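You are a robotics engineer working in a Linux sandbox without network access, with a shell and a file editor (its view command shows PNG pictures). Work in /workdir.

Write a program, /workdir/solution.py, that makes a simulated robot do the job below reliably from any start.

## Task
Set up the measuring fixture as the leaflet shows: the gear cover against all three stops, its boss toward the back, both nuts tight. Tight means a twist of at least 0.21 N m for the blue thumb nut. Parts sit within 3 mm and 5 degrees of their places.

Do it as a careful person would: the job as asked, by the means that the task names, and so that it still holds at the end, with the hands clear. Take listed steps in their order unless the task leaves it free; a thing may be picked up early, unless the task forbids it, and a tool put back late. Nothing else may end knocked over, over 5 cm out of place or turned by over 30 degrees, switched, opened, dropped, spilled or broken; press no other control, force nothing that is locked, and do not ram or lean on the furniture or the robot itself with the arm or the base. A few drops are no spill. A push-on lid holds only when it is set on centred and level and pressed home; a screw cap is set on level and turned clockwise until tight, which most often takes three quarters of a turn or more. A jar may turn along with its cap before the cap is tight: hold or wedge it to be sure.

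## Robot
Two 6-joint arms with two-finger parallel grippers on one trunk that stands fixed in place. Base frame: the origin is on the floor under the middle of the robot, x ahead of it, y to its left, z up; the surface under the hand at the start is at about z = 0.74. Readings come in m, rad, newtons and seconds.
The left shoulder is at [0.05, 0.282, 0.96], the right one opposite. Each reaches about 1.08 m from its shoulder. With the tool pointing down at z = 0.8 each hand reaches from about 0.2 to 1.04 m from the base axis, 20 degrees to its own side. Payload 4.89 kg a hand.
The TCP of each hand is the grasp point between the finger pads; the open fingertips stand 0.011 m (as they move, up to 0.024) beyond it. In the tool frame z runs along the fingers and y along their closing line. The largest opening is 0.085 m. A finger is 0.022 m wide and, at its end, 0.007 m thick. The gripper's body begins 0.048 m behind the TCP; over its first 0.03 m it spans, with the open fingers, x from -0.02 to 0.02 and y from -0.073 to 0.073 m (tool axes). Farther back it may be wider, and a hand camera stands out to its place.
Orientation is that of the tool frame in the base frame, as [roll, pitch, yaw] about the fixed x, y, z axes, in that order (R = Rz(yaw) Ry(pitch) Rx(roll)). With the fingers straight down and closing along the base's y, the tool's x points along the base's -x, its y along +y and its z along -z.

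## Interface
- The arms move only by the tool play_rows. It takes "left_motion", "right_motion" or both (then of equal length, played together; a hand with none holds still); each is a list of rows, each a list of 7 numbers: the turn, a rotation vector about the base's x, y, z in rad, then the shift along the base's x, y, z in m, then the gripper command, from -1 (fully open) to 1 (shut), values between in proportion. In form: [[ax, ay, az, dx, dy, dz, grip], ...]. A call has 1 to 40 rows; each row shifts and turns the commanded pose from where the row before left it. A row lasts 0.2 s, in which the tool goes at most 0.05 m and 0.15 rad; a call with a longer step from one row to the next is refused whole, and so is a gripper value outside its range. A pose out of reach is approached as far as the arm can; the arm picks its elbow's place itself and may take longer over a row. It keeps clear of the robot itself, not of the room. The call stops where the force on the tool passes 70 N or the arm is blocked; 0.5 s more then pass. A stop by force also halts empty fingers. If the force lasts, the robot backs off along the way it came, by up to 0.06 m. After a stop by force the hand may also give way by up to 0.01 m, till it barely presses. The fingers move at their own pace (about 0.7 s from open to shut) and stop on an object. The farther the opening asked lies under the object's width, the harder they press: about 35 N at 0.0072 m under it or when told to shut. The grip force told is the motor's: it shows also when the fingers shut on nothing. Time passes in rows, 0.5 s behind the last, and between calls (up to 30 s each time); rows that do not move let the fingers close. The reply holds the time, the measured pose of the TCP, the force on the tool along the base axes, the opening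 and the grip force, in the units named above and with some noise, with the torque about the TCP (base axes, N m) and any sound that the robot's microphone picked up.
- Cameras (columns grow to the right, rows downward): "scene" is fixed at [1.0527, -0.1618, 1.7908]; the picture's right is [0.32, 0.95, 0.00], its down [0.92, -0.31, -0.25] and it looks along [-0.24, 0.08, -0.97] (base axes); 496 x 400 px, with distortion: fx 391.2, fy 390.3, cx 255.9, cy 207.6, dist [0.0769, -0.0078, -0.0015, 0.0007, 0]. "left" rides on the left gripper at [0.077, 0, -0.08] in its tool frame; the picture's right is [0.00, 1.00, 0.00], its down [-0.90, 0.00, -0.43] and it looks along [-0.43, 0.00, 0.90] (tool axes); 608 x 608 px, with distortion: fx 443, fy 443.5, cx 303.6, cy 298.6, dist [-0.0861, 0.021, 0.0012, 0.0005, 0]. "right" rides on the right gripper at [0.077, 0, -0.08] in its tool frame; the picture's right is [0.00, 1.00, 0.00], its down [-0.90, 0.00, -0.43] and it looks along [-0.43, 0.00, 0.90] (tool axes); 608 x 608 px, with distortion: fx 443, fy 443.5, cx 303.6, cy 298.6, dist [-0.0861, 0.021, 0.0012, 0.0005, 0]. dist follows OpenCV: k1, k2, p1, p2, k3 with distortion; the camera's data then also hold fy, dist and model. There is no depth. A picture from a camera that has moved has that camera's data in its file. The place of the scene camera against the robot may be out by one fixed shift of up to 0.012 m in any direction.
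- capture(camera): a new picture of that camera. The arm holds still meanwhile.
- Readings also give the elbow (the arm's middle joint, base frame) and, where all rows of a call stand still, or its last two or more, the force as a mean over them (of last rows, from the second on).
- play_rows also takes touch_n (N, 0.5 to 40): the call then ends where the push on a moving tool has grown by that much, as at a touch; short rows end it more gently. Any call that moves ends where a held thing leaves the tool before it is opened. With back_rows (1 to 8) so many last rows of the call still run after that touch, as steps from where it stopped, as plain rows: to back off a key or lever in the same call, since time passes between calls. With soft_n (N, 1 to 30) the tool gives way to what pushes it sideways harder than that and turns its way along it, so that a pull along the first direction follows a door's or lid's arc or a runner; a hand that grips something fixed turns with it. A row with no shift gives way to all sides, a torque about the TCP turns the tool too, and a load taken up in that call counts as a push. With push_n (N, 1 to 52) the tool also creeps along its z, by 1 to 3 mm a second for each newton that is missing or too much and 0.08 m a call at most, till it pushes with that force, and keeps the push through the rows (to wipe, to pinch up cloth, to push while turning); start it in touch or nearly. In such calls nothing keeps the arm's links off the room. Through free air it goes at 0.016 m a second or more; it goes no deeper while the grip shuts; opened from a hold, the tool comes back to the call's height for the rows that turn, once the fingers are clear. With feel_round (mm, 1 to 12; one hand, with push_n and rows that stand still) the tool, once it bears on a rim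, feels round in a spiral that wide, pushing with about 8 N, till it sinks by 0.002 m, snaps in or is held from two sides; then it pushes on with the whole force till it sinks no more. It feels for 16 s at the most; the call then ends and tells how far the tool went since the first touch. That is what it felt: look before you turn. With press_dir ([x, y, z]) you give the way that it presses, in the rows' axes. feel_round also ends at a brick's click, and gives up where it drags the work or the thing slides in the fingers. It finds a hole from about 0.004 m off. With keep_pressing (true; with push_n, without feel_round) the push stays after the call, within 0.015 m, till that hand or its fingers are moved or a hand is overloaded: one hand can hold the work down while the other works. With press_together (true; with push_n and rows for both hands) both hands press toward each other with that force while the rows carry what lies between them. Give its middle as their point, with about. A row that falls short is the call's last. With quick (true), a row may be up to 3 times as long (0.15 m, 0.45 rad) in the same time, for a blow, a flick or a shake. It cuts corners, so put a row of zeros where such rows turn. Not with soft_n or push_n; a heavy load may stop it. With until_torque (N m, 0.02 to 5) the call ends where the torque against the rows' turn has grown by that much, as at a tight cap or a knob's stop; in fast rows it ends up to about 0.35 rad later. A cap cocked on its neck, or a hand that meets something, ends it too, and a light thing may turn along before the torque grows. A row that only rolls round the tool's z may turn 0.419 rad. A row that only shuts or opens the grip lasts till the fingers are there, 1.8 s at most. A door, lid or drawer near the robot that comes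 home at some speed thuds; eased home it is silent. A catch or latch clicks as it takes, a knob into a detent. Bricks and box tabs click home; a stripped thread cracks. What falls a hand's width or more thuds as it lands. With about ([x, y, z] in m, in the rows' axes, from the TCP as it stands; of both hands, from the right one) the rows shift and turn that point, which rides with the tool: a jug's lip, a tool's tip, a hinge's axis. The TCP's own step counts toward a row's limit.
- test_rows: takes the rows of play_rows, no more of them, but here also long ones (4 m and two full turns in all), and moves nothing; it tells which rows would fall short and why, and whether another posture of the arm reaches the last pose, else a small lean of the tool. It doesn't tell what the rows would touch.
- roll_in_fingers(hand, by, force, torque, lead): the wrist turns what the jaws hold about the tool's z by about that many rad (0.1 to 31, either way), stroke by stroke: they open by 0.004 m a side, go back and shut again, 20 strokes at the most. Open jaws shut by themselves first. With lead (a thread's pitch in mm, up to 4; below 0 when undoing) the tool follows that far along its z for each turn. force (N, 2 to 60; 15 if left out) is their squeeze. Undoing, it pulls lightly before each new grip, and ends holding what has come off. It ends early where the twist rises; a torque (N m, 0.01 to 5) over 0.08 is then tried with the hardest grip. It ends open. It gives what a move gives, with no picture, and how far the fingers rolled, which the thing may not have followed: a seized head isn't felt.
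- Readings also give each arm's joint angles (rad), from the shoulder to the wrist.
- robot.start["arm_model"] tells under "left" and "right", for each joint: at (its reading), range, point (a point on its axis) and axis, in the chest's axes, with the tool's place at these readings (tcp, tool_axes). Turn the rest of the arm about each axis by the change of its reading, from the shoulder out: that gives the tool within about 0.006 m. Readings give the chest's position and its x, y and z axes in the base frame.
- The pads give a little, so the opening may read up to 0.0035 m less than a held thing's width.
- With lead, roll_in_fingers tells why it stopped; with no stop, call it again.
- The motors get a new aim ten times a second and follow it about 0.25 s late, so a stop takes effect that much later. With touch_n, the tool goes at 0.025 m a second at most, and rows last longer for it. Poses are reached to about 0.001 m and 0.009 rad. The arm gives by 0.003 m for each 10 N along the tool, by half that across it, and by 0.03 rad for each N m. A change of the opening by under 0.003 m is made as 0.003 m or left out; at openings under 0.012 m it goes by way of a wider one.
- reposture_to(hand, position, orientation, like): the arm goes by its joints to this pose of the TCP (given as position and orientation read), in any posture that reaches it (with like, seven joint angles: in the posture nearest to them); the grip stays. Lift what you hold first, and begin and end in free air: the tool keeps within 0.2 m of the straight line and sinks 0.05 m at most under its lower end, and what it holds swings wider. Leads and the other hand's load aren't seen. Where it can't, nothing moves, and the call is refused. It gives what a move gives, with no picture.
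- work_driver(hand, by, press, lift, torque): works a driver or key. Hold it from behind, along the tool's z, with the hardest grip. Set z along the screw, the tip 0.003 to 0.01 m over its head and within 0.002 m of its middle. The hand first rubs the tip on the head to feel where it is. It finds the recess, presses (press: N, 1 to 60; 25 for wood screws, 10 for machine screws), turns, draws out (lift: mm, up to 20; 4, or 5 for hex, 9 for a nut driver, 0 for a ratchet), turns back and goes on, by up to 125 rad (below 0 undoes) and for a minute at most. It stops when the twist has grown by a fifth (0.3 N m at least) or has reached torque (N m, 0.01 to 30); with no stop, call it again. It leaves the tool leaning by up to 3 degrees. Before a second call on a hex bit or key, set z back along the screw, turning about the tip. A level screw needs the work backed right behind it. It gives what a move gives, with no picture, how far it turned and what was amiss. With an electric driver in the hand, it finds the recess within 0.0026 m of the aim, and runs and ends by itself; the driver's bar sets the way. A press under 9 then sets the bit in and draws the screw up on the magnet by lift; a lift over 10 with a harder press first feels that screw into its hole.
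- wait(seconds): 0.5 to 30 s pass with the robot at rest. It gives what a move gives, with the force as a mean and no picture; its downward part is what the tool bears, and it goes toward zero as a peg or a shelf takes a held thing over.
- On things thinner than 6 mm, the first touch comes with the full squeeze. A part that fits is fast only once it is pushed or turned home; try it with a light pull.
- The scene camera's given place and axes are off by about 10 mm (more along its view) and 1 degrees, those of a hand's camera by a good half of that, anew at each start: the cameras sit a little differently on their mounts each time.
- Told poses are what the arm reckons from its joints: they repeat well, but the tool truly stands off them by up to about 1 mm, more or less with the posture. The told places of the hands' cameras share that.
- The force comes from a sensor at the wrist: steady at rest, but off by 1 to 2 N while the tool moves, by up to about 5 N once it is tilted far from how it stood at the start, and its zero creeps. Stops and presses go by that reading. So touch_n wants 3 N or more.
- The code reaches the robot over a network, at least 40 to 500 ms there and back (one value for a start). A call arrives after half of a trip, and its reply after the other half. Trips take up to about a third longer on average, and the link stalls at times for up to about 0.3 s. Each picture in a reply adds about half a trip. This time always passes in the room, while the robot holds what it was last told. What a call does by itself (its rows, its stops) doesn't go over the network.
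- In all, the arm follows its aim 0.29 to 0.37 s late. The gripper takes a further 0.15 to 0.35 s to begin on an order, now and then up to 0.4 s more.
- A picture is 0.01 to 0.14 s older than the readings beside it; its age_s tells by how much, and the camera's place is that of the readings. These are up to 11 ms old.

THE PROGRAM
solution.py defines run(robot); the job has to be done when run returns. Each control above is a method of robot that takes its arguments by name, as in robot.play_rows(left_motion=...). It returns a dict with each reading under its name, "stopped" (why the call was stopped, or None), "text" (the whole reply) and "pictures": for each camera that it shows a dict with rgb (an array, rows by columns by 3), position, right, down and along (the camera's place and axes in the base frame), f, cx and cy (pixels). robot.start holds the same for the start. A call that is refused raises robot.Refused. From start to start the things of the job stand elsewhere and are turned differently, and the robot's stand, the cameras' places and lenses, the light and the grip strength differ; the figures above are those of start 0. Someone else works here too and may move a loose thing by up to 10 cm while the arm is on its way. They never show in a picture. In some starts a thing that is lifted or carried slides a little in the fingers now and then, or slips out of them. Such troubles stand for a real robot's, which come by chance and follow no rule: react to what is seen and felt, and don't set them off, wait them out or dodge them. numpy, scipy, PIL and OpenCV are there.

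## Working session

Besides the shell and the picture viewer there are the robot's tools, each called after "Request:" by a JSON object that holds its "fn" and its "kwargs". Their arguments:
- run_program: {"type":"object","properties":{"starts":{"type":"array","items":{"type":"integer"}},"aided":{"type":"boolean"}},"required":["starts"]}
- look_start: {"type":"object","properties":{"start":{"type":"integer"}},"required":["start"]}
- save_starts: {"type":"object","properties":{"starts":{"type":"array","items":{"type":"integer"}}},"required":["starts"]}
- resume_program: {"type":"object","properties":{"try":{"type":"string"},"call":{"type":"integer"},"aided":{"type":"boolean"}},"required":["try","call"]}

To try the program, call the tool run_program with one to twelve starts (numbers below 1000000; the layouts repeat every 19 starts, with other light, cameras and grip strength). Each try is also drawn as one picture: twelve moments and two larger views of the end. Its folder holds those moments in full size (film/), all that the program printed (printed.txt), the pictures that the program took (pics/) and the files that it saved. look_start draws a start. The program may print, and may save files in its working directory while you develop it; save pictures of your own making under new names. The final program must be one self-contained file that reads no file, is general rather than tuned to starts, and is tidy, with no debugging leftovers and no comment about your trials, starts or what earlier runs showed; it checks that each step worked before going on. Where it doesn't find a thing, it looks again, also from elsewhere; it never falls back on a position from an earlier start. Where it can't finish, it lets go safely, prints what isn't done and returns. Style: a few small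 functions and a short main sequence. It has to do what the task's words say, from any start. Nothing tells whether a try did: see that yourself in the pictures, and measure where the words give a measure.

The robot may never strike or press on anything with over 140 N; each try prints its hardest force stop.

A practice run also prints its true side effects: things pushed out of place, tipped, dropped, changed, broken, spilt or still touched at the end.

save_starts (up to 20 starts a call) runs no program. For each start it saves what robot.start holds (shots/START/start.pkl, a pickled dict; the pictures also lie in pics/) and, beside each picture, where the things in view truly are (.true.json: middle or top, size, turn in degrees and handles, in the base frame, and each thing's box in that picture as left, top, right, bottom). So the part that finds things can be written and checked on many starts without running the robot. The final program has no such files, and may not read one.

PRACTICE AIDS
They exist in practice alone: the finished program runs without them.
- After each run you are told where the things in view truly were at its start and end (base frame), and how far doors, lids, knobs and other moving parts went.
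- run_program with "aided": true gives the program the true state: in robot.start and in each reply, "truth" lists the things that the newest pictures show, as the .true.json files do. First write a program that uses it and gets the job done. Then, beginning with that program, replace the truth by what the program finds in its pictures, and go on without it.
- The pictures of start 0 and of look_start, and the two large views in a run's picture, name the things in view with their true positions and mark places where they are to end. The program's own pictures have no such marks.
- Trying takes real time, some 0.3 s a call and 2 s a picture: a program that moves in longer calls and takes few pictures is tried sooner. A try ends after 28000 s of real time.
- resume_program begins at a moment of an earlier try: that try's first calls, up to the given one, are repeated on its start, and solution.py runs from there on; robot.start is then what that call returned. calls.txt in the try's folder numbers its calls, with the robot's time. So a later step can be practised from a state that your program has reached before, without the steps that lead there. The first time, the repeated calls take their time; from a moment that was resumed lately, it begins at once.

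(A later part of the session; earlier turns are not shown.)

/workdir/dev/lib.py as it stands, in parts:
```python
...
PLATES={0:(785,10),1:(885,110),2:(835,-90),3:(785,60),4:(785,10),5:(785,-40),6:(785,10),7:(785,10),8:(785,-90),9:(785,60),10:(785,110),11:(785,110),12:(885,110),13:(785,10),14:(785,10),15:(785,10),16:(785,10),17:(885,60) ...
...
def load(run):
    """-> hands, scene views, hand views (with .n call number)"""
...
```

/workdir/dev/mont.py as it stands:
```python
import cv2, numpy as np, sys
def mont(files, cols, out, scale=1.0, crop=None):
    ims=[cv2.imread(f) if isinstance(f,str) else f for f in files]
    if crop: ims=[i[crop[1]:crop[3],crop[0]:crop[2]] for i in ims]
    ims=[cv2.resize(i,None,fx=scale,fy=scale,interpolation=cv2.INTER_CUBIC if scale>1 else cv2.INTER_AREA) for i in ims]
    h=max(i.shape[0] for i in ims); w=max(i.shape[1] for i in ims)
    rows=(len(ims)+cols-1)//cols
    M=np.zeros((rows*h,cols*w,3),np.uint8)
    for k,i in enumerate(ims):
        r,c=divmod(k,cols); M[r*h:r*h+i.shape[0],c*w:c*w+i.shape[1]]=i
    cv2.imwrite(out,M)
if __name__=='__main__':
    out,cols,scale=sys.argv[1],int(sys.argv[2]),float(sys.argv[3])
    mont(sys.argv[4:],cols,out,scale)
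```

```bash
cd /workdir; cat dev/hooks.py dev/exp_full.py dev/exp_nut.py dev/lib.py dev/t_pics.py dev/build.py
```

```text
# ================================================================ DEV HOOKS
import pickle as _pickle, time as _time, traceback as _tb
np.set_printoptions(precision=2, suppress=True, linewidth=200)
_LOG = []
_TRACE = open('trace.txt', 'w')
def dbg(*a):
    print(*a, file=_TRACE, flush=True)
class _Spy:
    def __init__(s, robot):
        s._r = robot; s.start = robot.start; s.Refused = robot.Refused; s.n = 0
    def __getattr__(s, name):
        def call(**kw):
            rep = getattr(s._r, name)(**kw); s.n += 1
            slim = {k: v for k, v in rep.items() if k not in ('text', 'pictures')}
            if name == 'capture':
                P = rep['pictures'][kw['camera']]; slim['picture'] = {k: v for k, v in P.items() if k != 'rgb'}
                dbg(f'#{s.n} capture', kw['camera'])
            else:
                h = 'left' if 'left_motion' in kw or kw.get('hand') == 'left' else 'right'
                extra = {k: v for k, v in rep.items() if not k.startswith(('left_', 'right_', 'chest', 'text', 'clock', 'pictures', 'truth', 'stopped', 'right joints', 'left joints'))}
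                dbg(f'#{s.n} t={rep["clock"]}', h[0], len(kw.get(h + '_motion', [])), {k: v for k, v in kw.items() if 'motion' not in k and v} or '', 'p', np.array(rep[h + '_position']) * 1000, 'F', rep[h + '_force'], rep[h + '_torque'], 'w', round(rep[h + '_grip_width'] * 1000, 1), (rep['stopped'] or '')[:110], extra or '')
            _LOG.append((s.n, name, kw, slim))
            return rep
        return call
def _save():
    _pickle.dump(_LOG, open('log.pkl', 'wb'))
_REC = []
def rec(tag, world, view, part, guess, result, fit):
    _REC.append(dict(tag=tag, n=world.robot.n, kind=KINDS.index(part.kind), camera=view.camera, mount=view.hand.mount, opening=view.opening, guess=guess, result=result, fit=fit,
                     plate=world.plate, leaflet=world.leaflet, parts=[(KINDS.index(p.kind), p.frame) for p in world.parts if p is not part]))
    _pickle.dump(_REC, open('rec.pkl', 'wb'))
_N=[0]
def probe(world, hand, stroke, at, zero, axis):
    _N[0]+=1
    if _N[0]<2 or not STRIP_TEST: return
    for k in range(40):
        if at>=len(stroke)-3: regrip(hand,stroke,at); at=0
        at+=2; hand.play(hand.rows([stroke[at]] * 4)); t=hand.read('torque')[2]-zero
        dbg('PROBE', k, round(t,3), round(hand.opening(),1))
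        if t>1.1: break
STRIP_TEST=True
def run(robot):
    spy=_Spy(robot); world=World(spy)
    try: set_up(world)
    except Exception: print(_tb.format_exc()[-300:]); dbg(_tb.format_exc())
    _save()
_N=[0]
def tighten(world, nut, axis):
    hand, stroke = plan_stroke(world, nut, axis)
    dbg('stroke', hand.side, len(stroke) * STEP, stroke[0][:3, 2])
    hand.set_opening(NUT_WIDTH + RELEASE)
    world.go(hand, shifted(stroke[0], HOVER * Z))
    check(world, hand, nut)
    if hand.move(stroke[0], 5, touch_n=6):
        raise Mishap("something is in the way beside the nut")
    def true():
        T=[t for t in hand.reply.get('truth',[]) if 'nut' in t['name'] and norm(np.array(t['centre'][:2])*1000-axis[:2,3])<10]
        return (T[0]['yaw'],T[0]['centre'][2]) if T else None
    at, end, steps = 0, len(stroke) - 1, 0
    zeros = [twist(hand)]
    while steps * STEP < 50:
        zeros.append(regrip(hand, stroke, at))
        stopped = hand.play(turn_rows(hand, stroke, 0, end), quick=True, until_torque=0.15)
        at = np.argmin([norm(turn_between(tool, hand.aim)) for tool in stroke])
        steps += max(at, 2)
        dbg('turned', round(steps * STEP,2), true(), stopped)
        if stopped and steps*STEP>34: break
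    _N[0]+=1; z=np.median(zeros); dbg('NUT zeros',np.array(zeros),'grip',hand.read('gripper_force'))
    def note(tag): dbg('NUT',tag,steps,round(hand.read('torque')[2]-z,2),round(hand.opening(),1),true())
    hand.set_opening(NUT_WIDTH+RELEASE); hand.capture()
    regrip(hand,stroke,at); at=0; note('start')
    if _N[0]==1:
        for k in range(18):
            if at>=end: regrip(hand,stroke,at); at=0
            at+=1; steps+=1; hand.move(stroke[at]); note('step')
    else:
        for T in (.22,.28,.34,.4,.5,.7):
            regrip(hand,stroke,at); last=min(end,14)
            st=hand.play(hand.rows(stroke[1:last+1]),until_torque=T); at=np.argmin([norm(turn_between(tool, hand.aim)) for tool in stroke]); steps+=at; note(f'until {T} {st} {at}')
    release(hand, NUT_WIDTH)
def run(robot):
    spy=_Spy(robot); world=World(spy)
    try: set_up(world)
    except Exception: print(_tb.format_exc()[-300:]); dbg(_tb.format_exc())
    _save()
import glob, pickle, json, sys, time
import numpy as np
np.set_printoptions(precision=2, suppress=True, linewidth=200)
sys.path.insert(0,'/workdir/dev')
from mont import mont
SRC=''.join(open(f).read() for f in sorted(glob.glob('/workdir/dev/src/p*.py')))
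open('/workdir/dev/main.py','w').write(SRC)
from main import *
import main as _m; _m.dbg=lambda *a: None
def start(i): return pickle.load(open(f'/workdir/shots/{i}/start.pkl','rb'))
def truth(i): return json.load(open(f'/workdir/shots/{i}/pics/000_scene.true.json'))['things']
PLATES={0:(785,10),1:(885,110),2:(835,-90),3:(785,60),4:(785,10),5:(785,-40),6:(785,10),7:(785,10),8:(785,-90),9:(785,60),10:(785,110),11:(785,110),12:(885,110),13:(785,10),14:(785,10),15:(785,10),16:(785,10),17:(885,60),18:(785,10)}
def yawof(F): return np.degrees(np.arctan2(F[1,0],F[0,0]))
import re, os
class H:
    def __init__(s,side): s.side=side; s.mount=np.eye(4); s.w=85
    def opening(s): return s.w
def load(run):
    """-> hands, scene views, hand views (with .n call number)"""
    d=f'/workdir/runs/{run}'; log=pickle.load(open(d+'/log.pkl','rb')); hs={k:H(k) for k in('right','left')}; S=[];V=[]; last=None
    files=[f for f in sorted(glob.glob(d+'/pics/*.png'),key=lambda f:int(os.path.basename(f).split('_')[0])) if not os.path.basename(f).startswith('000')]
    files=files[len(files)-sum(x[1]=='capture' for x in log):]
    for n,name,kw,rep in log:
        if name=='capture':
            c=kw['camera']; P=dict(rep['picture']); f=files.pop(0); assert c in f; P['rgb']=cv2.imread(f)[...,::-1]
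            v=View(P,hs.get(c)); v.n=n; v.file=f; v.P=P; v.last=last; v.state=rep.get('state'); (S if c=='scene' else V).append(v)
        else:
            last=rep
            for h in hs: hs[h].w=rep[h+'_grip_width']*1000
    return list(hs.values()),S,V
def rv(F): return Rotation.from_matrix(F[:3,:3]).as_rotvec()
SURVEYS={**{i:f'009_start{i}' for i in (0,1,3,12)},**{i:f'010_start{i}' for i in (2,4,5,6,7,8,11,15,16,17)}}
NAMES={'sh':REST,'ta':STOP,'ge':COVER,'st':CLAMP,'bl':NUT}
CENTRE={REST:(0,0,3),STOP:(0,0,9),COVER:(0,0,14),CLAMP:(-2,0,20),NUT:(0,0,8.5)}
def anchor(v,P):
    v.holes=find_holes(v,P)
    if len(v.holes[0])>=3:
        c=lambda x: v.camera@frame(x[:3],.003*x[3:])
        v.camera=c(least_squares(lambda x:np.r_[x,2*hole_errors(v,P,c(x)).ravel()],np.zeros(6),loss='soft_l1').x)
def surveyed(i):
    hs,S,V=load(SURVEYS[i]); P0=frame((*PLATES[i],764))
    for k,v in enumerate(V):
        if k in (0,1,2,3,8,9,10,11): v.holes=find_holes(v,find_plate(v,P0,30,0.05))
    P=calibrate(V,P0,hs)
    for v in V: v.holes=find_holes(v,P)
    P=calibrate(V,P,hs)
    for v in V: anchor(v,P)
    Ps=find_plate(S[0],frame((800,0,764)),300,.5); L=inv(Ps)@find_leaflet(S[:1],Ps@frame((-180,0,-24)),(80,220),5,.2); L=inv(P)@find_leaflet(V,P@L,(26,14),2,.04)
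    return hs,S,V,P,L
def draw(v,parts,col=(0,255,0),scale=1):
    im=v.rgb[...,::-1].astype(np.uint8).copy()
    if scale!=1: im=cv2.resize(im,None,fx=scale,fy=scale,interpolation=cv2.INTER_CUBIC)
    for p in parts:
        for pcs,c in ((p.kind.pieces,col),([corners(p.kind.mark)] if p.kind.mark else [],(255,0,255))):
            if pcs:
                pts,_=outline(v,pcs,p.frame,[])
                for q in v.project(apply(p.frame,pts)): cv2.circle(im,tuple(((q+.5)*scale-.5).round().astype(int)),scale//2,c,-1)
    return im
from lib import *
# t_pics.py run pattern -> pictures taken just before trace lines matching pattern
run,pat=sys.argv[1:3]; hs,S,V=load(run); byn={v.n:v for v in V}; last=None; tiles=[]
for l in open(f'/workdir/runs/{run}/trace.txt'):
    m=re.match(r'#(\d+) capture',l)
    if m: last=int(m[1])
    elif re.match(pat,l) and last in byn:
        im=byn[last].rgb[...,::-1].astype(np.uint8).copy()
        if len(sys.argv)>3: x0,y0,x1,y1=map(int,sys.argv[3].split(',')); im=im[y0:y1,x0:x1].copy()
        cv2.putText(im,f'{last} '+l[:34],(3,14),0,.45,(0,255,0),1); tiles.append(im)
mont(tiles[:20],5,'a.png',min(1,300/tiles[0].shape[1]))
import glob, sys
src=''.join(open(f).read() for f in sorted(glob.glob('/workdir/dev/src/p*.py')))
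if len(sys.argv)==1: src=''.join(l for l in src.splitlines(True) if '# DEV' not in l)
for f in sys.argv[1:]: src+=open('/workdir/dev/'+f).read()
open('/workdir/solution.py','w').write(src)
print(len(src.splitlines()),'lines')
```

```bash
cd /workdir; for k in 3 17; do echo == $k; grep -v "^#" runs/012_start$k/trace.txt | cut -c1-170; done
```

```text
== 3
found rest peg [-124.04 -241.04    4.71] [ 0. -0.  1.] [ 0.95 -0.32 -0.  ] (np.float64(0.8173076923076923), 4)
found rest peg [-122.8  -341.46   -8.08] [-0.64 -0.76 -0.  ] [ 0.  0. -1.] (np.float64(0.8378378378378378), 4)
found rest peg [-45.02 142.     4.84] [ 0. -0.  1.] [0.96 0.27 0.  ] (np.float64(0.9802631578947368), 9)
found stop peg [-95.04   3.95  10.72] [ 0. -0.  1.] [ 0.97  0.25 -0.  ] (np.float64(0.9947368421052631), 8)
found stop peg [ -35.91 -358.12   10.91] [-0.  0.  1.] [1.   0.01 0.  ] (np.float64(0.9831932773109243), 4)
found stop peg [-104.91 -374.12    2.94] [0. 0. 1.] [ 1.    0.06 -0.  ] (np.float64(0.9752066115702479), 4)
found gear cover [-98.83 316.11  -2.52] [0. 0. 1.] [-0.7  -0.71  0.  ] (np.float64(0.9661654135338346), 2)
found strap clamp [  60.05 -159.6     3.82] [-0. -0.  1.] [0.96 0.27 0.  ] (np.float64(0.9143835616438356), 3)
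found strap clamp [ 189.04 -213.25  -13.4 ] [ 1.   -0.03  0.  ] [-0.03 -1.   -0.  ] (np.float64(0.928030303030303), 3)
found thumb nut [ 70.   269.99  -6.91] [0. 0. 1.] [ 1.    0.03 -0.  ] (np.float64(0.9401197604790419), 6)
found thumb nut [ 70.01 190.14  -7.09] [ 0. -0.  1.] [ 0.99 -0.14 -0.  ] (np.float64(0.9505494505494505), 6)
PLAN rest peg left 3.0 16 30 [-0.  0. -1.] [ 15. -30.   0.]
check rest peg 0.93 [-0.07 -0.   -0.1 ] [-0.01 -0.09 -0.32]
held rest peg 0.97 [ 0.07 -0.2   0.03] [-0.01 -0.01  0.  ]
lowered 0.22896553144096288
check rest peg 0.83 [-0.08  0.11 -0.  ] [0.03 0.04 0.1 ]
PLAN rest peg left 3.0 16 30 [-0.  0. -1.] [15. 30.  0.]
check rest peg 0.86 [ 1.7   0.15 -0.01] [-0.02 -0.03 -0.15]
held rest peg 0.62 [-0.42 -0.24 -0.16] [ 0.01  0.08 -0.  ]
lowered -0.6703699947067889
check rest peg 0.87 [ 0.04  0.11 -0.03] [-0.   -0.1   0.12]
PLAN rest peg right 11.8 16 24 [ 0.53  0.63 -0.57] [-15.  -0.   0.]
check rest peg 0.81 [-0.53 -0.14 -0.06] [ 0.01  0.   -0.07]
held rest peg 0.93 [-0.1  -0.31 -0.07] [ 0.   -0.16 -0.01]
lowered 0.5739095894468846
check rest peg 0.82 [-0.12  0.24 -0.02] [ 0.   -0.   -0.13]
PLAN stop peg right 2.9 16 30 [ 0. -0. -1.] [-15. -60.   0.]
check stop peg 0.98 [-0.66 -0.94 -0.08] [ 0.03 -0.03  0.34]
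held stop peg 0.98 [ 0.78 -0.21  0.15] [-0.06 -0.07 -0.  ]
lowered 0.4049075049003932
check stop peg 0.98 [ 0.19  0.06 -0.04] [ 0.   -0.02  0.14]
PLAN stop peg left 2.9 16 30 [-0.  0. -1.] [-45. -30.   0.]
check stop peg 0.97 [ 0.22  0.32 -0.04] [-0.12  0.01 -0.24]
held stop peg 0.59 [ 0.52 -0.45  0.09] [-0. -0.  0.]
lowered 0.9202711941286452
check stop peg 0.97 [ 0.25 -0.03  0.01] [-0.01  0.06 -0.19]
PLAN stop peg right 2.9 16 30 [-0. -0. -1.] [-45.  30.   0.]
check stop peg 0.86 [-0.76 -0.9  -0.03] [ 0.02 -0.03  0.09]
held stop peg 0.98 [ 0.92 -0.23  0.24] [-0.07 -0.26 -0.  ]
lowered 0.3108991442655906
check stop peg 0.97 [ 0.13 -0.03 -0.02] [0.02 0.01 0.12]
PLAN gear cover left 3.7 32 46 [ 0.13  0.22 -0.97] [-3.  -2.5 18. ]
check gear cover 0.9 [ 1.29  0.9  -0.27] [-0.22 -0.06  0.12]
held gear cover 0.78 [-0.18 -0.81  0.31] [ 0.05  0.04 -0.14]
lowered -0.8210769277984582
check gear cover 0.87 [-0.22  0.13 -0.3 ] [ 0.24  0.11 -0.4 ]
nudged 20.57800123929749
nudged 15.148115536285529
nudged 7.93886405896088
check gear cover 0.3 [ 0.5  -2.06 -0.01] [ 0.06 -0.   -0.46]
Traceback (most recent call last):
  File "solution.py", line 1401, in run
    try: set_up(world)
         ~~~~~~^^^^^^^
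  File "solution.py", line 1318, in set_up
    seat_cover(world, bring(world, COVER, frame((-3, -2.5, 18), np.pi / 2 * Z), 4))
    ~~~~~~~~~~^^^^^^^^^^^^^^^^^^^^^^^^^^^^^^^^^^^^^^^^^^^^^^^^^^^^^^^^^^^^^^^^^^^^^
  File "solution.py", line 1209, in seat_cover
    check(world, hand, cover)
    ~~~~~^^^^^^^^^^^^^^^^^^^^
  File "solution.py", line 1057, in check
    raise Mishap(f"the {part.kind.name} is not where it was")
<run_path>.Mishap: the gear cover is not where it was

== 17
found rest peg [  32.37 -283.09    4.91] [-0. -0.  1.] [ 0.95 -0.3   0.  ] (np.float64(0.89), 5)
found rest peg [-145.31 -261.69    4.41] [ 0. -0.  1.] [ 1.   -0.05 -0.  ] (np.float64(0.6574074074074074), 4)
found rest peg [-97.22 -42.81   4.43] [0. 0. 1.] [ 1.    0.03 -0.  ] (np.float64(0.6686046511627907), 9)
found stop peg [  20.29 -347.     11.51] [-0.  0.  1.] [0.99 0.12 0.  ] (np.float64(0.9834710743801653), 4)
found stop peg [-135.68 -132.99   -8.02] [-0.8   0.59 -0.  ] [ 0.  0. -1.] (np.float64(0.9382716049382716), 4)
found stop peg [-202.72 -348.51  -15.18] [-1.    0.03  0.  ] [-0.  0. -1.] (np.float64(0.935064935064935), 2)
found gear cover [-98.5  239.95  -2.44] [-0. -0.  1.] [0.71 0.7  0.  ] (np.float64(0.9131944444444444), 2)
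found strap clamp [ 143.42 -181.43   -8.09] [ 0.23 -0.42  0.88] [ 0.42 -0.77 -0.48] (np.float64(0.9015873015873016), 6)
found strap clamp [ 154.93 -364.83  -10.88] [ 0.26 -0.53  0.81] [ 0.35 -0.73 -0.59] (np.float64(0.8755980861244019), 3)
found thumb nut [ -7.49 315.84  -7.25] [-0. -0.  1.] [0.98 0.19 0.  ] (np.float64(0.8660714285714286), 3)
found thumb nut [ 70.29 189.78  -6.92] [ 0. -0.  1.] [ 1.  0. -0.] (np.float64(0.9326424870466321), 7)
PLAN rest peg left 3.5 16 30 [ 0.17 -0.04 -0.98] [ 14.95 -30.02   0.  ]
check rest peg 0.92 [ 0.21 -0.01 -0.04] [-0.01 -0.01 -0.2 ]
held rest peg 0.98 [1.07 0.55 0.07] [ 0.    0.03 -0.  ]
lowered 0.20377322995148006
check rest peg 0.99 [ 0.15 -0.15 -0.  ] [ 0.03  0.01 -0.08]
PLAN rest peg left 3.7 16 30 [ 0.08 -0.15 -0.98] [15.05 29.97  0.  ]
check rest peg 0.95 [ 1.76 -0.94 -0.02] [-0.02 -0.03 -0.11]
held rest peg 0.48 [0.32 0.64 0.05] [ 0.   -0.01  0.  ]
lowered 0.11891255201112472
check rest peg 0.49 [ 0.   -0.21  0.01] [ 0.01  0.05 -0.16]
PLAN rest peg right 3.5 16 30 [ 0.34 -0.01 -0.94] [-15.     0.02   0.  ]
check rest peg 0.94 [ 0.11  1.02 -0.07] [ 0.01 -0.01 -0.11]
held rest peg 0.97 [1.3  0.24 0.27] [ 0.    0.03 -0.  ]
lowered 0.4767231642175602
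check rest peg 0.98 [0.08 0.13 0.06] [-0.01  0.03  0.02]
PLAN stop peg right 3.1 16 30 [ 0.17  0.02 -0.98] [-15.1  -59.97   0.  ]
check stop peg 0.99 [ 0.26  0.95 -0.05] [-0.   -0.    0.02]
held stop peg 0.98 [0.45 0.37 0.1 ] [ 0.   -0.03 -0.  ]
lowered 0.11266040985390191
check stop peg 0.99 [ 0.13  0.01 -0.01] [-0.02  0.03  0.17]
PLAN stop peg right 8.6 16 30 [ 0.71 -0.02 -0.71] [-45.05 -29.93   0.  ]
check stop peg 0.97 [-0.3   0.97 -0.14] [0.   0.02 0.13]
held stop peg 0.97 [-3.45  0.35  6.01] [ 0.01 13.79 -0.08]
held stop peg 0.97 [ 0.02  0.09 -0.01] [ 0.01 -0.33  0.01]
lowered 7.762999173818002
felt [ 0.79 -2.48 -3.64]
check stop peg 0.2 [ 0.77 -0.36 -0.01] [ 0.01  0.02 -0.15]
MISHAP the stop peg is not where it was
found stop peg [-45.73 -33.48   7.98] [0.49 0.87 0.  ] [ 0.  0. -1.] (np.float64(0.9438202247191011), 2)
PLAN stop peg left 11.6 16 30 [-0.25 -0.43 -0.87] [-45.05 -29.93   0.  ]
check stop peg 0.99 [-0.25 -0.29 -0.08] [ 0.02  0.01 -0.07]
held stop peg 0.98 [0.63 0.49 0.08] [ 0.02 -0.07  0.1 ]
lowered -0.1881551946299851
check stop peg 0.98 [ 0.14 -0.23 -0.04] [-0.06 -0.03 -0.22]
PLAN stop peg right 26.4 16 30 [-0.34  0.25 -0.91] [-119.92   35.2    -8.  ]
check stop peg 0.99 [-0.17  0.91 -0.12] [-0.05 -0.07  0.21]
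held stop peg 0.98 [1.   0.18 0.4 ] [ 0.   -0.24 -0.01]
lowered 11.66266302997451
felt [3.18 1.98 9.96]
MISHAP the stop peg slipped out
found stop peg [-120.29   54.62   -8.13] [-0.09  1.   -0.  ] [-0. -0. -1.] (np.float64(0.9294117647058824), 2)
PLAN stop peg left 9.5 16 30 [ 0.05 -0.57 -0.82] [-44.95  30.07   0.  ]
check stop peg 0.99 [ 0.09 -0.38 -0.12] [ 0.06  0.02 -0.06]
held stop peg 0.98 [0.29 0.58 0.05] [0.04 0.04 0.14]
lowered 0.3070647599745371
check stop peg 0.98 [ 0.08  0.19 -0.04] [-0.06 -0.06 -0.03]
PLAN gear cover left 3.8 32 46 [-0.13 -0.22 -0.97] [-3.  -2.5 18. ]
check gear cover 0.96 [-0.04  0.27 -0.32] [-0.21  0.12 -0.08]
held gear cover 0.95 [-0.24  1.58  0.56] [-0.01  0.08 -0.13]
lowered -0.4911676167389487
check gear cover 0.94 [ 0.17  0.31 -0.29] [-0.1  -0.04  0.33]
nudged 12.390208021619618
nudged 18.542665994306887
nudged 12.269491092873398
check gear cover 0.39 [ 0.14 -2.17 -0.07] [ 0.15  0.02 -0.4 ]
Traceback (most recent call last):
  File "solution.py", line 1401, in run
    try: set_up(world)
         ~~~~~~^^^^^^^
  File "solution.py", line 1318, in set_up
    seat_cover(world, bring(world, COVER, frame((-3, -2.5, 18), np.pi / 2 * Z), 4))
    ~~~~~~~~~~^^^^^^^^^^^^^^^^^^^^^^^^^^^^^^^^^^^^^^^^^^^^^^^^^^^^^^^^^^^^^^^^^^^^^
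  File "solution.py", line 1209, in seat_cover
    check(world, hand, cover)
    ~~~~~^^^^^^^^^^^^^^^^^^^^
  File "solution.py", line 1057, in check
    raise Mishap(f"the {part.kind.name} is not where it was")
<run_path>.Mishap: the gear cover is not where it was
```

```bash
cd /workdir; for k in 5 18; do echo == $k; grep -v "^#" runs/012_start$k/trace.txt | cut -c1-150 | head -60; done; tail -40 runs/012_start3/trace.txt | grep -v "^ " | cut -c1-220 | head -32
```

```text
== 5
found rest peg [  20.52 -290.15    4.08] [-0.  0.  1.] [ 1.   -0.01  0.  ] (np.float64(0.7835051546391752), 6)
found rest peg [ -72.62 -325.15    4.59] [0. 0. 1.] [ 1.   -0.05 -0.  ] (np.float64(0.8514851485148515), 4)
found rest peg [-199.23 -179.14  -21.86] [0. 0. 1.] [ 0.99  0.1  -0.  ] (np.float64(0.625), 2)
found stop peg [-145.63 -298.32   11.17] [ 0. -0.  1.] [ 0.94 -0.34 -0.  ] (np.float64(0.967032967032967), 3)
found stop peg [ -40.56 -146.04   -8.1 ] [0.95 0.32 0.  ] [ 0.  0. -1.] (np.float64(0.9951456310679612), 8)
found stop peg [ -18.59 -396.78  -16.46] [-0.01 -1.   -0.  ] [-0.  0. -1.] (np.float64(0.9090909090909091), 4)
found gear cover [-41.07 301.72  -2.19] [0. 0. 1.] [-1.   -0.01  0.  ] (np.float64(0.9573643410852714), 2)
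found strap clamp [ 106.15 -333.26   -8.85] [0.29 0.39 0.87] [ 0.53  0.7  -0.49] (np.float64(0.8691860465116279), 5)
found strap clamp [ 142.32 -156.77  -12.44] [0.57 0.12 0.81] [ 0.8   0.15 -0.59] (np.float64(0.9030303030303031), 6)
found thumb nut [ 69.69 270.06  -7.22] [-0. -0.  1.] [1.   0.05 0.  ] (np.float64(0.8963414634146342), 4)
found thumb nut [ 69.82 190.19  -7.23] [-0. -0.  1.] [ 1.   -0.05 -0.  ] (np.float64(0.8975903614457831), 5)
PLAN rest peg right 3.0 16 30 [ 0. -0. -1.] [ 15.03 -29.98   0.  ]
check rest peg 0.91 [-0.45 -1.13 -0.11] [-0.04 -0.12 -0.29]
held rest peg 0.94 [ 0.19 -0.36 -0.  ] [-0.01  0.03  0.  ]
lowered 0.3201442253789537
check rest peg 0.81 [ 0.27 -0.15 -0.02] [-0.   -0.09 -0.16]
PLAN rest peg right 3.0 16 30 [-0. -0. -1.] [14.97 30.02  0.  ]
check rest peg 0.93 [-0.73 -1.12 -0.01] [ 0.   -0.01  0.1 ]
held rest peg 0.97 [ 0.47 -0.45  0.11] [-0.01 -0.06  0.  ]
lowered 0.21193143256618896
check rest peg 0.9 [-0.1  -0.16  0.02] [ 0.06 -0.1   0.09]
MISHAP no rest peg can be taken there
MISHAP no rest peg can be taken there
MISHAP no rest peg can be taken there
MISHAP no rest peg can be taken there
MISHAP no rest peg can be taken there
MISHAP no rest peg can be taken there
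MISHAP no rest peg can be taken there
MISHAP no rest peg can be taken there
MISHAP no rest peg can be taken there
MISHAP no rest peg can be taken there
MISHAP no rest peg can be taken there
MISHAP no rest peg can be taken there
MISHAP no rest peg can be taken there
MISHAP no rest peg can be taken there
Traceback (most recent call last):
  File "solution.py", line 1401, in run
    try: set_up(world)
         ~~~~~~^^^^^^^
  File "solution.py", line 1315, in set_up
    bring(world, REST, frame(hole(name)), 4)
    ~~~~~^^^^^^^^^^^^^^^^^^^^^^^^^^^^^^^^^^^
  File "solution.py", line 1308, in bring
    raise Mishap(f"a {kind.name} is not in its place")
<run_path>.Mishap: a rest peg is not in its place

== 18
found rest peg [  39.75 -246.73    4.01] [-0. -0.  1.] [ 0.97 -0.25  0.  ] (np.float64(0.7272727272727273), 6)
found rest peg [-119.63 -214.07    3.99] [0. 0. 1.] [ 0.99  0.17 -0.  ] (np.float64(0.8), 3)
found rest peg [  34.74 -320.93    4.27] [-0. -0.  1.] [0.9  0.43 0.  ] (np.float64(0.8775510204081632), 4)
found stop peg [-138.48 -273.28   10.82] [0. 0. 1.] [ 1.    0.01 -0.  ] (np.float64(0.9833333333333333), 4)
found stop peg [ -56.2  -371.15    2.87] [ 0. -0.  1.] [ 0.98  0.19 -0.  ] (np.float64(0.9747899159663865), 4)
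found stop peg [-110.92  -90.41   10.58] [0. 0. 1.] [ 0.99  0.17 -0.  ] (np.float64(0.9938271604938271), 7)
found gear cover [-40.44 298.93  -2.95] [-0. -0.  1.] [0.3  0.95 0.  ] (np.float64(0.9615384615384616), 2)
found strap clamp [ 151.28 -244.9    -9.24] [-0.05  0.47  0.88] [-0.09  0.88 -0.47] (np.float64(0.8647058823529412), 5)
found strap clamp [ 109.03 -401.08  -16.63] [ 0.2  -0.43  0.88] [ 0.42 -0.77 -0.48] (np.float64(0.8205128205128205), 3)
found thumb nut [ 69.4  270.1   -7.09] [ 0. -0.  1.] [ 1.  -0.1 -0. ] (np.float64(0.8994082840236687), 4)
found thumb nut [ 69.51 190.02  -6.88] [-0. -0.  1.] [ 1.   -0.06  0.  ] (np.float64(0.9153439153439153), 6)
PLAN rest peg right 3.0 16 30 [ 0.  0. -1.] [ 15.06 -29.97   0.  ]
check rest peg 0.0 [0. 0. 0.] [0. 0. 0.]
MISHAP the rest peg is not where it was
found rest peg [ -31.58 -332.92   -6.62] [-0.99 -0.15  0.  ] [-0. -0. -1.] (np.float64(0.8095238095238095), 2)
PLAN rest peg left 3.2 16 30 [ 0.17 -0.02 -0.98] [ 15.06 -29.97   0.  ]
check rest peg 0.92 [ 0.32  0.27 -0.05] [-0.01 -0.04 -0.06]
held rest peg 0.97 [-0.45  0.98 -0.12] [-0. -0.  0.]
lowered 8.870927736069234
felt [-1.02  0.01  0.37]
check rest peg 0.97 [-0.22  0.15 -0.01] [ 0.03  0.01 -0.18]
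PLAN rest peg right 3.1 16 30 [ 0.  0. -1.] [14.94 30.03  0.  ]
check rest peg 0.8 [ 1.16 -1.36 -0.05] [ 0.02 -0.08  0.05]
held rest peg 0.97 [-0.14  0.11 -0.16] [-0.    0.12 -0.  ]
lowered -0.17161212301937212
check rest peg 0.93 [ 0.05 -0.22 -0.02] [-0.01  0.    0.11]
PLAN rest peg right 25.0 30 44 [-0. -0. -1.] [-120.21  108.75   -8.  ]
check rest peg 0.96 [-0.87 -1.41 -0.08] [-0.01  0.04  0.58]
MISHAP stopped in row 7 (right hand): the held thing left the tool; the commanded pose is now the measured one
found rest peg [ -61.59 -215.38   -7.51] [-0.  0.  1.] [ 1.   -0.06  0.  ] (np.float64(0.6727272727272727), 2)
PLAN rest peg right 7.2 16 30 [ 0. -0. -1.] [-15.    -0.03   0.  ]
check rest peg 0.56 [ 1.61 -1.08 -0.02] [ 0.02 -0.05  0.02]
held rest peg 0.69 [0.07 0.01 0.01] [ 0.  0. -0.]
lowered 0.35843397509552233
check rest peg 0.8 [0.46 0.05 0.03] [0.02 0.06 0.11]
PLAN stop peg right 2.9 16 30 [-0. -0. -1.] [-14.87 -60.03   0.  ]
check stop peg 0.98 [ 1.52 -1.03 -0.02] [-0.08  0.01  0.33]
held stop peg 0.98 [0.8  0.21 0.22] [-0.04 -0.26  0.  ]
lowered 0.09074263552724915
check stop peg 0.98 [ 0.14 -0.01 -0.03] [0.04 0.01 0.11]
PLAN stop peg right 2.9 16 30 [-0.  0. -1.] [-44.94 -30.09   0.  ]
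check stop peg 0.95 [ 1.2  -1.13  0.02] [ 0.11 -0.02 -0.07]
held stop peg 0.98 [ 0.71 -0.26  0.2 ] [ 0.05 -0.26 -0.  ]
lowered 0.3372576890869823
check stop peg 0.97 [ 0.08 -0.14 -0.03] [0.05 0.01 0.15]
PLAN stop peg left 2.9 16 30 [-0. -0. -1.] [-45.06  29.91   0.  ]
check stop peg 0.98 [ 0.44  1.69 -0.05] [-0.    0.05  0.01]
held stop peg 0.53 [-0.31  0.54 -0.02] [-0.01 -0.05 -0.  ]
lowered -0.3412571567064333
check stop peg 0.98 [ 0.03  0.01 -0.02] [0.03 0.02 0.08]
PLAN gear cover left 3.8 32 46 [ 0.06 -0.25 -0.97] [-2.99 -2.51 18.  ]
check gear cover 0.93 [ 0.23  0.27 -0.23] [ 0.19  0.13 -0.06]
MISHAP stopped in row 8 (left hand): the held thing left the tool; the commanded pose is now the measured one
found gear cover [-25.8  180.81  -2.72] [0. 0. 1.] [ 0.19  0.98 -0.  ] (np.float64(0.968421052631579), 2)
PLAN gear cover left 3.9 32 46 [ 0.21  0.14 -0.97] [-2.99 -2.51 18.  ]
check gear cover 0.81 [-0.66  1.35 -0.25] [-0.1   0.25 -0.05]
held gear cover 0.88 [-0.68  1.74  0.3 ] [-0.09  0.31  0.  ]
lowered 11.88272832942107
held gear cover 0.9 [-0.1   0.05  0.13] [-0.04  0.1  -0.01]
lowered 11.517003097954671
#112 t=220.7 l 4  p [769.2  65.6 867.5] F [-1.4, -0.1, 0.0] [0.02, -0.21, 0.04] w 40.3  
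#113 capture left
check gear cover 0.87 [-0.22  0.13 -0.3 ] [ 0.24  0.11 -0.4 ]
#114 t=222.5 l 4  p [835.9  63.8 841.2] F [-1.1, 0.6, 0.2] [-0.08, -0.18, 0.03] w 40.3  
#115 t=224.0 l 1  p [835.9  63.7 841.4] F [-1.4, 0.3, 0.5] [-0.03, -0.2, 0.02] w 0.0  
#116 capture left
#117 t=226.1 l 6 {'touch_n': 6} p [835.6  62.8 812.2] F [-0.6, 0.3, 1.0] [-0.01, -0.08, 0.02] w 0.0  
#118 t=230.7 l 24 {'touch_n': 5} p [815.3  63.1 812.7] F [1.2, -0.3, 0.4] [0.03, -0.17, 0.03] w 0.0 stopped in row 20 (left hand): the force on the tool changed by as much as was asked; the commanded pose now l 
nudged 20.57800123929749
#119 t=232.7 l 6  p [835.8  62.7 856. ] F [-1.1, -0.6, -0.2] [0.09, -0.16, 0.01] w 0.0  
#120 t=236.9 l 17  p [767.3 127.9 840.2] F [-0.1, -0.1, 0.6] [0.01, 0.0, 0.01] w 0.0  
#121 t=237.8 l 1  p [767.3 127.9 840.2] F [-0.3, 0.0, 0.4] [0.02, -0.03, 0.01] w 0.0  
#122 capture left
#123 t=239.9 l 6 {'touch_n': 6} p [767.1 127.  810.3] F [-1.0, -0.7, 0.5] [0.1, -0.14, 0.03] w 0.0  
#124 t=243.7 l 24 {'touch_n': 5} p [767.9 112.2 810.8] F [-0.6, 2.0, 0.3] [0.05, -0.08, 0.03] w 0.0 stopped in row 16 (left hand): the force on the tool changed by as much as was asked; the commanded pose now l 
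nudged 15.148115536285529
#125 t=245.7 l 6  p [766.7 127.4 855.5] F [-1.1, -0.2, -0.3] [0.06, -0.12, 0.0] w 0.0  
#126 t=249.6 l 16  p [836.7  59.4 840.1] F [-1.0, -0.4, 0.1] [0.06, -0.16, 0.0] w 0.0  
#127 t=250.6 l 1  p [836.7  59.4 840.3] F [-0.9, -0.3, 0.1] [0.05, -0.13, 0.0] w 0.0  
#128 capture left
#129 t=252.9 l 7 {'touch_n': 6} p [835.6  59.1 811.2] F [0.6, -0.4, 2.7] [0.08, -0.07, 0.01] w 0.0  
#130 t=255.3 l 24 {'touch_n': 5} p [827.6  58.9 811.7] F [-1.5, -0.1, 3.1] [0.03, -0.05, 0.01] w 0.0 stopped in row 9 (left hand): the force on the tool changed by as much as was asked; the commanded pose now li 
nudged 7.93886405896088
#131 t=257.0 l 5  p [835.6  59.9 853.2] F [-0.7, -0.1, -0.5] [0.03, -0.09, 0.0] w 0.0  
#132 capture left
check gear cover 0.3 [ 0.5  -2.06 -0.01] [ 0.06 -0.   -0.46]
Traceback (most recent call last):
<run_path>.Mishap: the gear cover is not where it was
```

```bash
cd /workdir/dev; python3 - <<'E'
from lib import *
hs,S,V=load('012_start3')
mont([v.rgb[...,::-1].astype(np.uint8) for v in V[-6:]],3,'a.png',0.8)
print([v.n for v in V[-6:]])
E
```

```text
[109, 113, 116, 122, 128, 132]
```

View /workdir/dev/a.png

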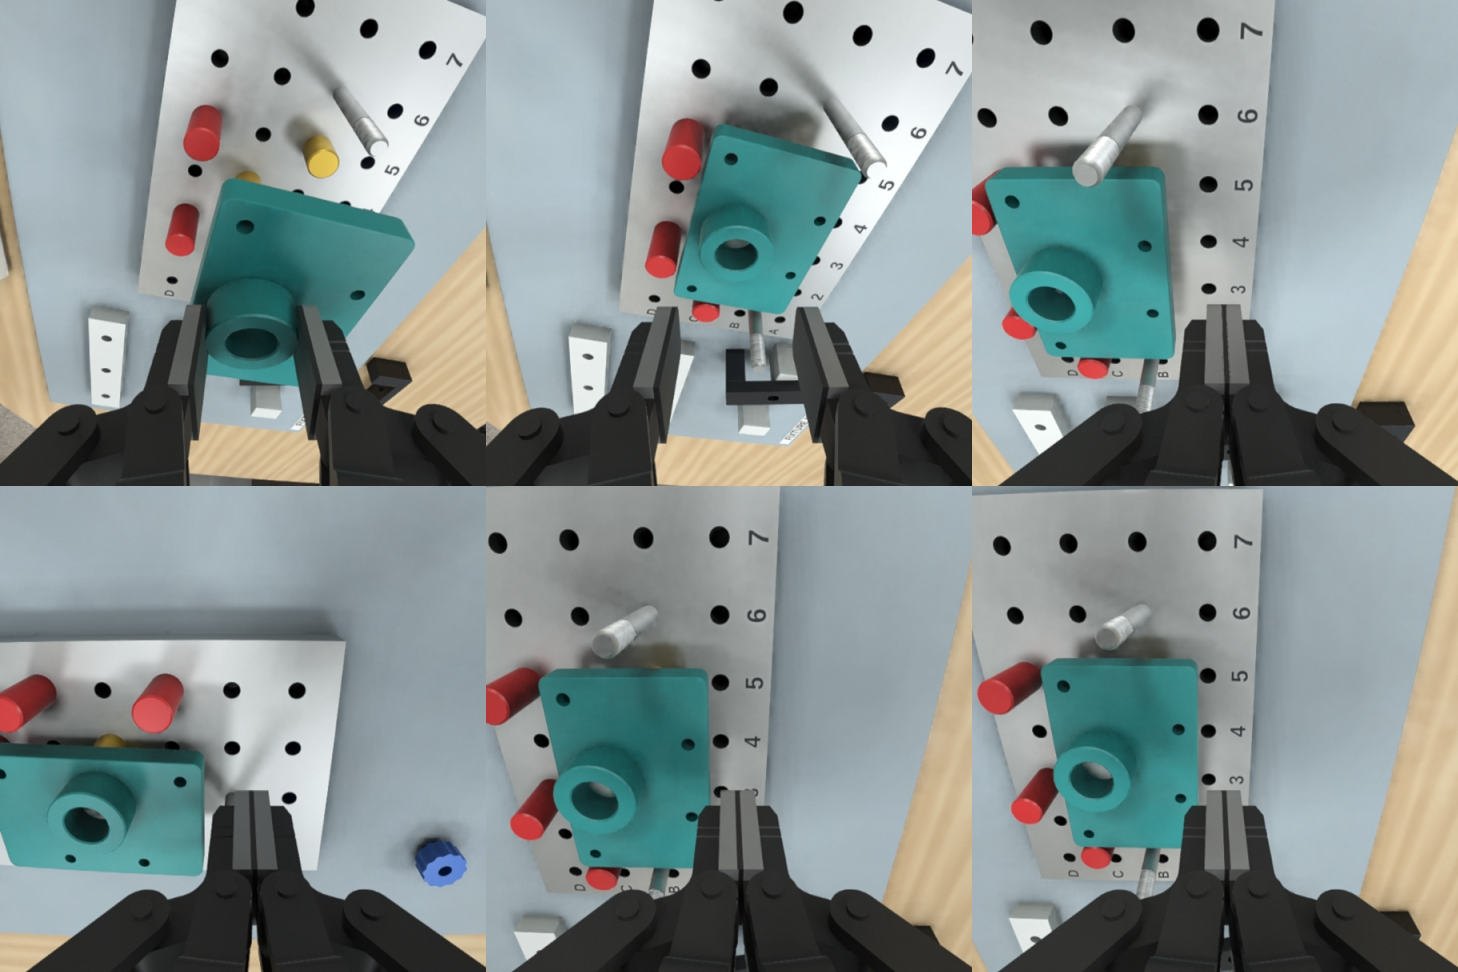

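```bash
cd /workdir/dev; python3 - <<'E'
from lib import *
hs,S,V=load('012_start17')
mont([v.rgb[...,::-1].astype(np.uint8) for v in V[-6:]],3,'a.png',0.8)
print([v.n for v in V[-6:]])
E
cd ..; tail -40 runs/012_start17/trace.txt | grep -v "^ " | cut -c1-200 | head -30; for d in runs/012_start*; do echo $d $(grep nudged $d/trace.txt | cut -c7-12); done
```

```text
[143, 147, 150, 156, 162, 166]
#146 t=326.8 l 4  p [869.2  66.6 866. ] F [0.3, -0.1, 0.3] [0.02, 0.03, -0.01] w 40.3  
#147 capture left
check gear cover 0.94 [ 0.17  0.31 -0.29] [-0.1  -0.04  0.33]
#148 t=332.2 l 21  p [931.8  66.6 841.5] F [0.1, -0.3, 1.5] [0.08, 0.04, 0.04] w 40.3  
#149 t=334.0 l 1  p [931.8  66.7 841.6] F [0.4, -0.2, 1.4] [0.06, 0.08, 0.03] w 0.0  
#150 capture left
#151 t=336.6 l 7 {'touch_n': 6} p [930.8  66.3 811.6] F [0.8, 0.2, 2.0] [0.03, 0.16, 0.0] w 0.0  
#152 t=340.1 l 24 {'touch_n': 5} p [918.5  66.3 812.7] F [2.1, -0.4, 2.5] [0.11, 0.31, -0.01] w 0.0 stopped in row 14 (left hand): the force on the tool changed by as much as was asked; the commanded 
nudged 12.390208021619618
#153 t=342.2 l 6  p [930.8  66.8 855.4] F [1.0, 0.1, 0.8] [0.03, 0.12, -0.01] w 0.0  
#154 t=345.7 l 12  p [862.7 130.  839.2] F [0.9, 0.1, 1.6] [0.0, 0.14, 0.03] w 0.0  
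#155 t=346.8 l 1  p [862.8 130.  839.3] F [0.6, 0.1, 1.3] [-0.01, 0.1, 0.03] w 0.0  
#156 capture left
#157 t=349.2 l 6 {'touch_n': 6} p [862.6 129.9 810.8] F [0.7, -0.8, 1.7] [0.12, 0.12, 0.03] w 0.0  
#158 t=353.7 l 24 {'touch_n': 5} p [862.7 111.3 811.5] F [0.4, 2.1, 0.9] [0.0, 0.11, 0.0] w 0.0 stopped in row 19 (left hand): the force on the tool changed by as much as was asked; the commanded pose
nudged 18.542665994306887
#159 t=355.9 l 6  p [863.7 129.6 855.6] F [0.4, -0.2, 0.3] [0.03, 0.05, 0.02] w 0.0  
#160 t=359.2 l 12  p [932.2  66.6 841.5] F [1.4, -0.2, 1.9] [0.08, 0.23, -0.01] w 0.0  
#161 t=360.3 l 1  p [932.2  66.6 841.5] F [1.2, -0.4, 1.8] [0.11, 0.19, 0.0] w 0.0  
#162 capture left
#163 t=363.0 l 7 {'touch_n': 6} p [931.1  66.7 810.6] F [1.5, -0.7, 1.7] [0.17, 0.24, 0.0] w 0.0  
#164 t=366.5 l 24 {'touch_n': 5} p [918.8  67.2 812.1] F [2.3, -0.2, 1.0] [0.03, 0.14, -0.02] w 0.0 stopped in row 14 (left hand): the force on the tool changed by as much as was asked; the commanded 
nudged 12.269491092873398
#165 t=368.6 l 6  p [930.6  66.2 855.5] F [1.4, -0.3, 1.6] [0.09, 0.2, -0.02] w 0.0  
#166 capture left
check gear cover 0.39 [ 0.14 -2.17 -0.07] [ 0.15  0.02 -0.4 ]
Traceback (most recent call last):
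<run_path>.Mishap: the gear cover is not where it was

runs/012_start1 13.57 16.43 13.45
runs/012_start10 15.37 15.15 13.68
runs/012_start12 12.82 17.48 11.77
runs/012_start13 11.99 14.89 12.54
runs/012_start14 15.93 14.75 12.91
runs/012_start17 12.39 18.54 12.26
runs/012_start18
runs/012_start2 11.83 16.03 12.09
runs/012_start3 20.57 15.14 7.938
runs/012_start5
runs/012_start7 16.61 15.94 14.32
runs/012_start9 19.27 16.76 15.86
```

View /workdir/dev/a.png

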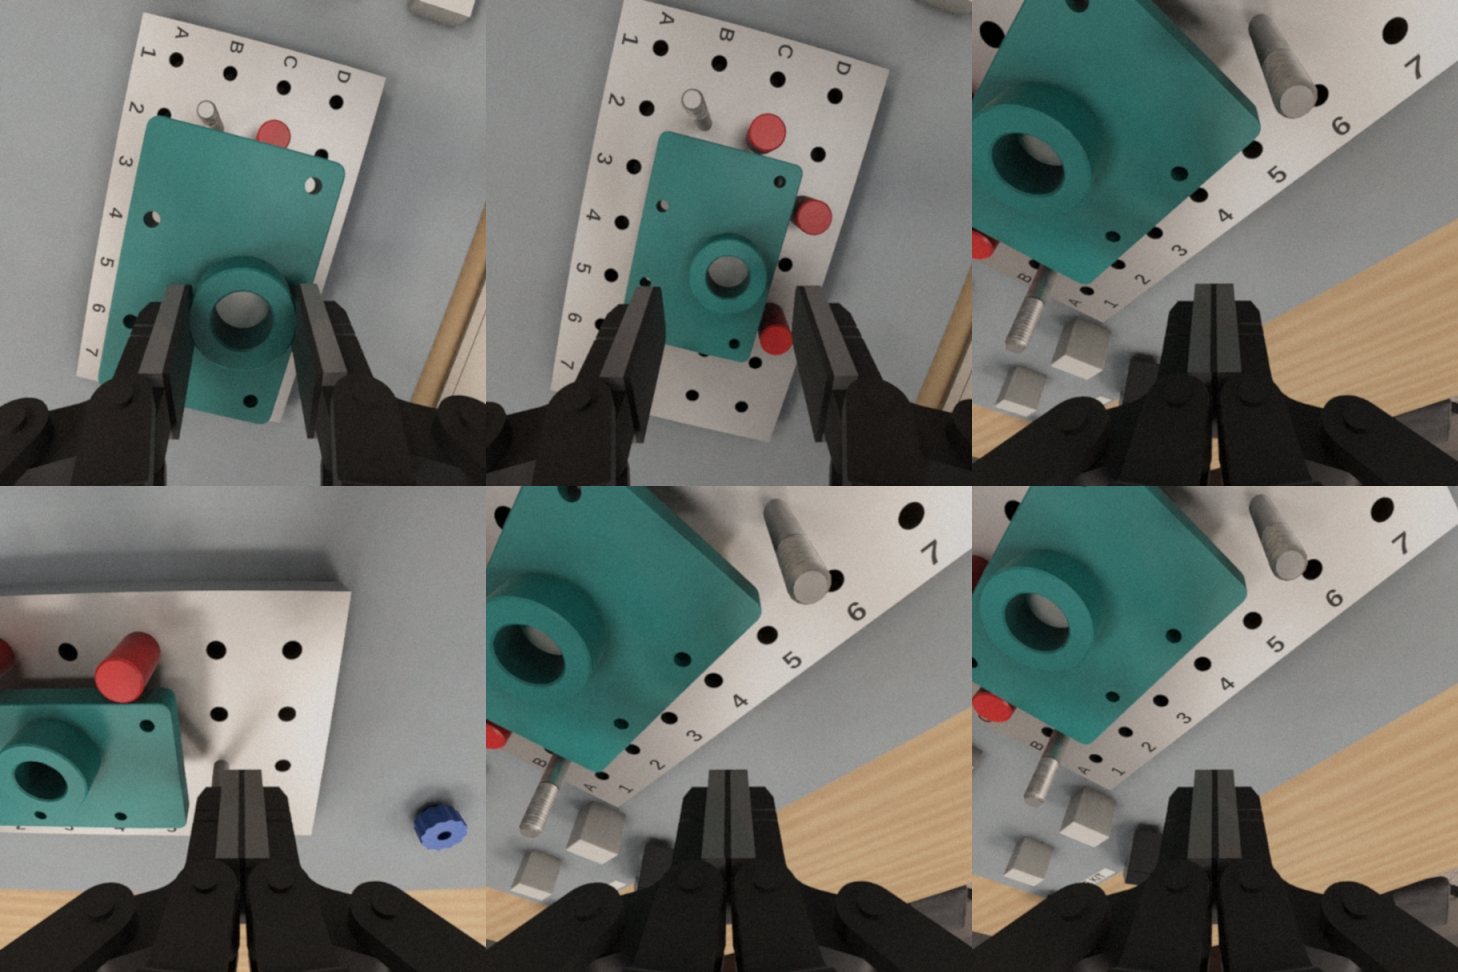

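```bash
cd /workdir/dev; ls ../runs/012_start17; python3 - <<'E'
from lib import *
for k in (1,2,7,9,10,12,13,14,17):
    log=pickle.load(open(f'/workdir/runs/012_start{k}/log.pkl','rb'))
    last={}
    for n,name,kw,rep in log:
        if name=='capture':
            for t in rep.get('truth',[]): last[t['name']]=t
    if k==1: print(last)
    P=np.array(PLATES[k])
    print(k,[(t['name'][:6],tuple((np.array(t['centre'][:2])*1000-P).round(1).tolist()),round(t['centre'][2]*1000-764,1),t.get('tilt'),t.get('yaw')) for t in last.values() if t['name'].startswith(('tall','gear'))])
E
```

```text
calls.txt
film
film.png
log.pkl
pics
printed.txt
rec.pkl
solution.py
trace.txt
{'short rest peg': {'name': 'short rest peg', 'centre': [0.9, 0.14, 0.767], 'size': [0.016, 0.016, 0.03], 'yaw': 120.0, 'tilt': 0, 'foot_top_z': [0.752, 0.782]}, 'tall stop peg': {'name': 'tall stop peg', 'centre': [0.839, 0.14, 0.773], 'size': [0.016, 0.016, 0.042], 'yaw': 153.0, 'tilt': 2, 'foot_top_z': [0.752, 0.795]}, 'gear cover': {'name': 'gear cover', 'centre': [0.879, 0.105, 0.796], 'size': [0.096, 0.064, 0.028], 'yaw': 90.0, 'tilt': 0, 'foot_top_z': [0.782, 0.81]}, 'strap clamp': {'name': 'strap clamp', 'centre': [0.901, 0.172, 0.784], 'size': [0.072, 0.022, 0.04], 'yaw': -90.0, 'tilt': 0, 'foot_top_z': [0.764, 0.804]}, 'blue thumb nut': {'name': 'blue thumb nut', 'centre': [0.9, 0.17, 0.812], 'size': [0.028, 0.028, 0.017], 'yaw': 35.0, 'tilt': 0, 'foot_top_z': [0.804, 0.821]}, 'fixture leaflet': {'name': 'fixture leaflet', 'centre': [0.614, 0.18, 0.873], 'size': [0.42, 0.193, 0.265], 'yaw': 90.0, 'tilt': 0, 'foot_top_z': [0.74, 1.005]}, 'grid plate': {'name': 'grid plate', 'centre': [0.885, 0.11, 0.786], 'size': [0.22, 0.136, 0.076], 'yaw': 90.0, 'tilt': 0, 'foot_top_z': [0.748, 0.824]}, 'fixture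 kit board': {'name': 'fixture kit board', 'centre': [0.885, 0.11, 0.759], 'size': [0.72, 0.32, 0.038], 'yaw': 90.0, 'tilt': 0, 'foot_top_z': [0.74, 0.778]}}
1 [('tall s', (-46.0, 30.0), 9.0, 2, 153.0), ('gear c', (-6.0, -5.0), 32.0, 0, 90.0)]
2 [('tall s', (-15.0, -60.0), 9.0, 0, -153.0), ('gear c', (-6.0, -4.0), 32.0, 0, 90.0)]
7 [('tall s', (-46.0, 30.0), 9.0, 1, -89.0), ('gear c', (-6.0, -4.0), 32.0, 0, 90.0)]
9 [('tall s', (-46.0, -30.0), 9.0, 2, 9.0), ('gear c', (-6.0, -5.0), 32.0, 0, 90.0)]
10 [('tall s', (-15.0, -60.0), 9.0, 2, 99.0), ('gear c', (-6.0, -5.0), 32.0, 0, 90.0)]
12 [('tall s', (-15.0, -60.0), 9.0, 1, -99.0), ('gear c', (-6.0, -5.0), 32.0, 0, 90.0)]
13 [('tall s', (-46.0, 30.0), 9.0, 2, -153.0), ('gear c', (-6.0, -4.0), 32.0, 0, 90.0)]
14 [('tall s', (-46.0, -30.0), 9.0, 2, -135.0), ('gear c', (-6.0, -4.0), 32.0, 0, 90.0)]
17 [('tall s', (-46.0, 30.0), 10.0, 4, 28.0), ('gear c', (-7.0, -4.0), 32.0, 0, 90.0)]
```

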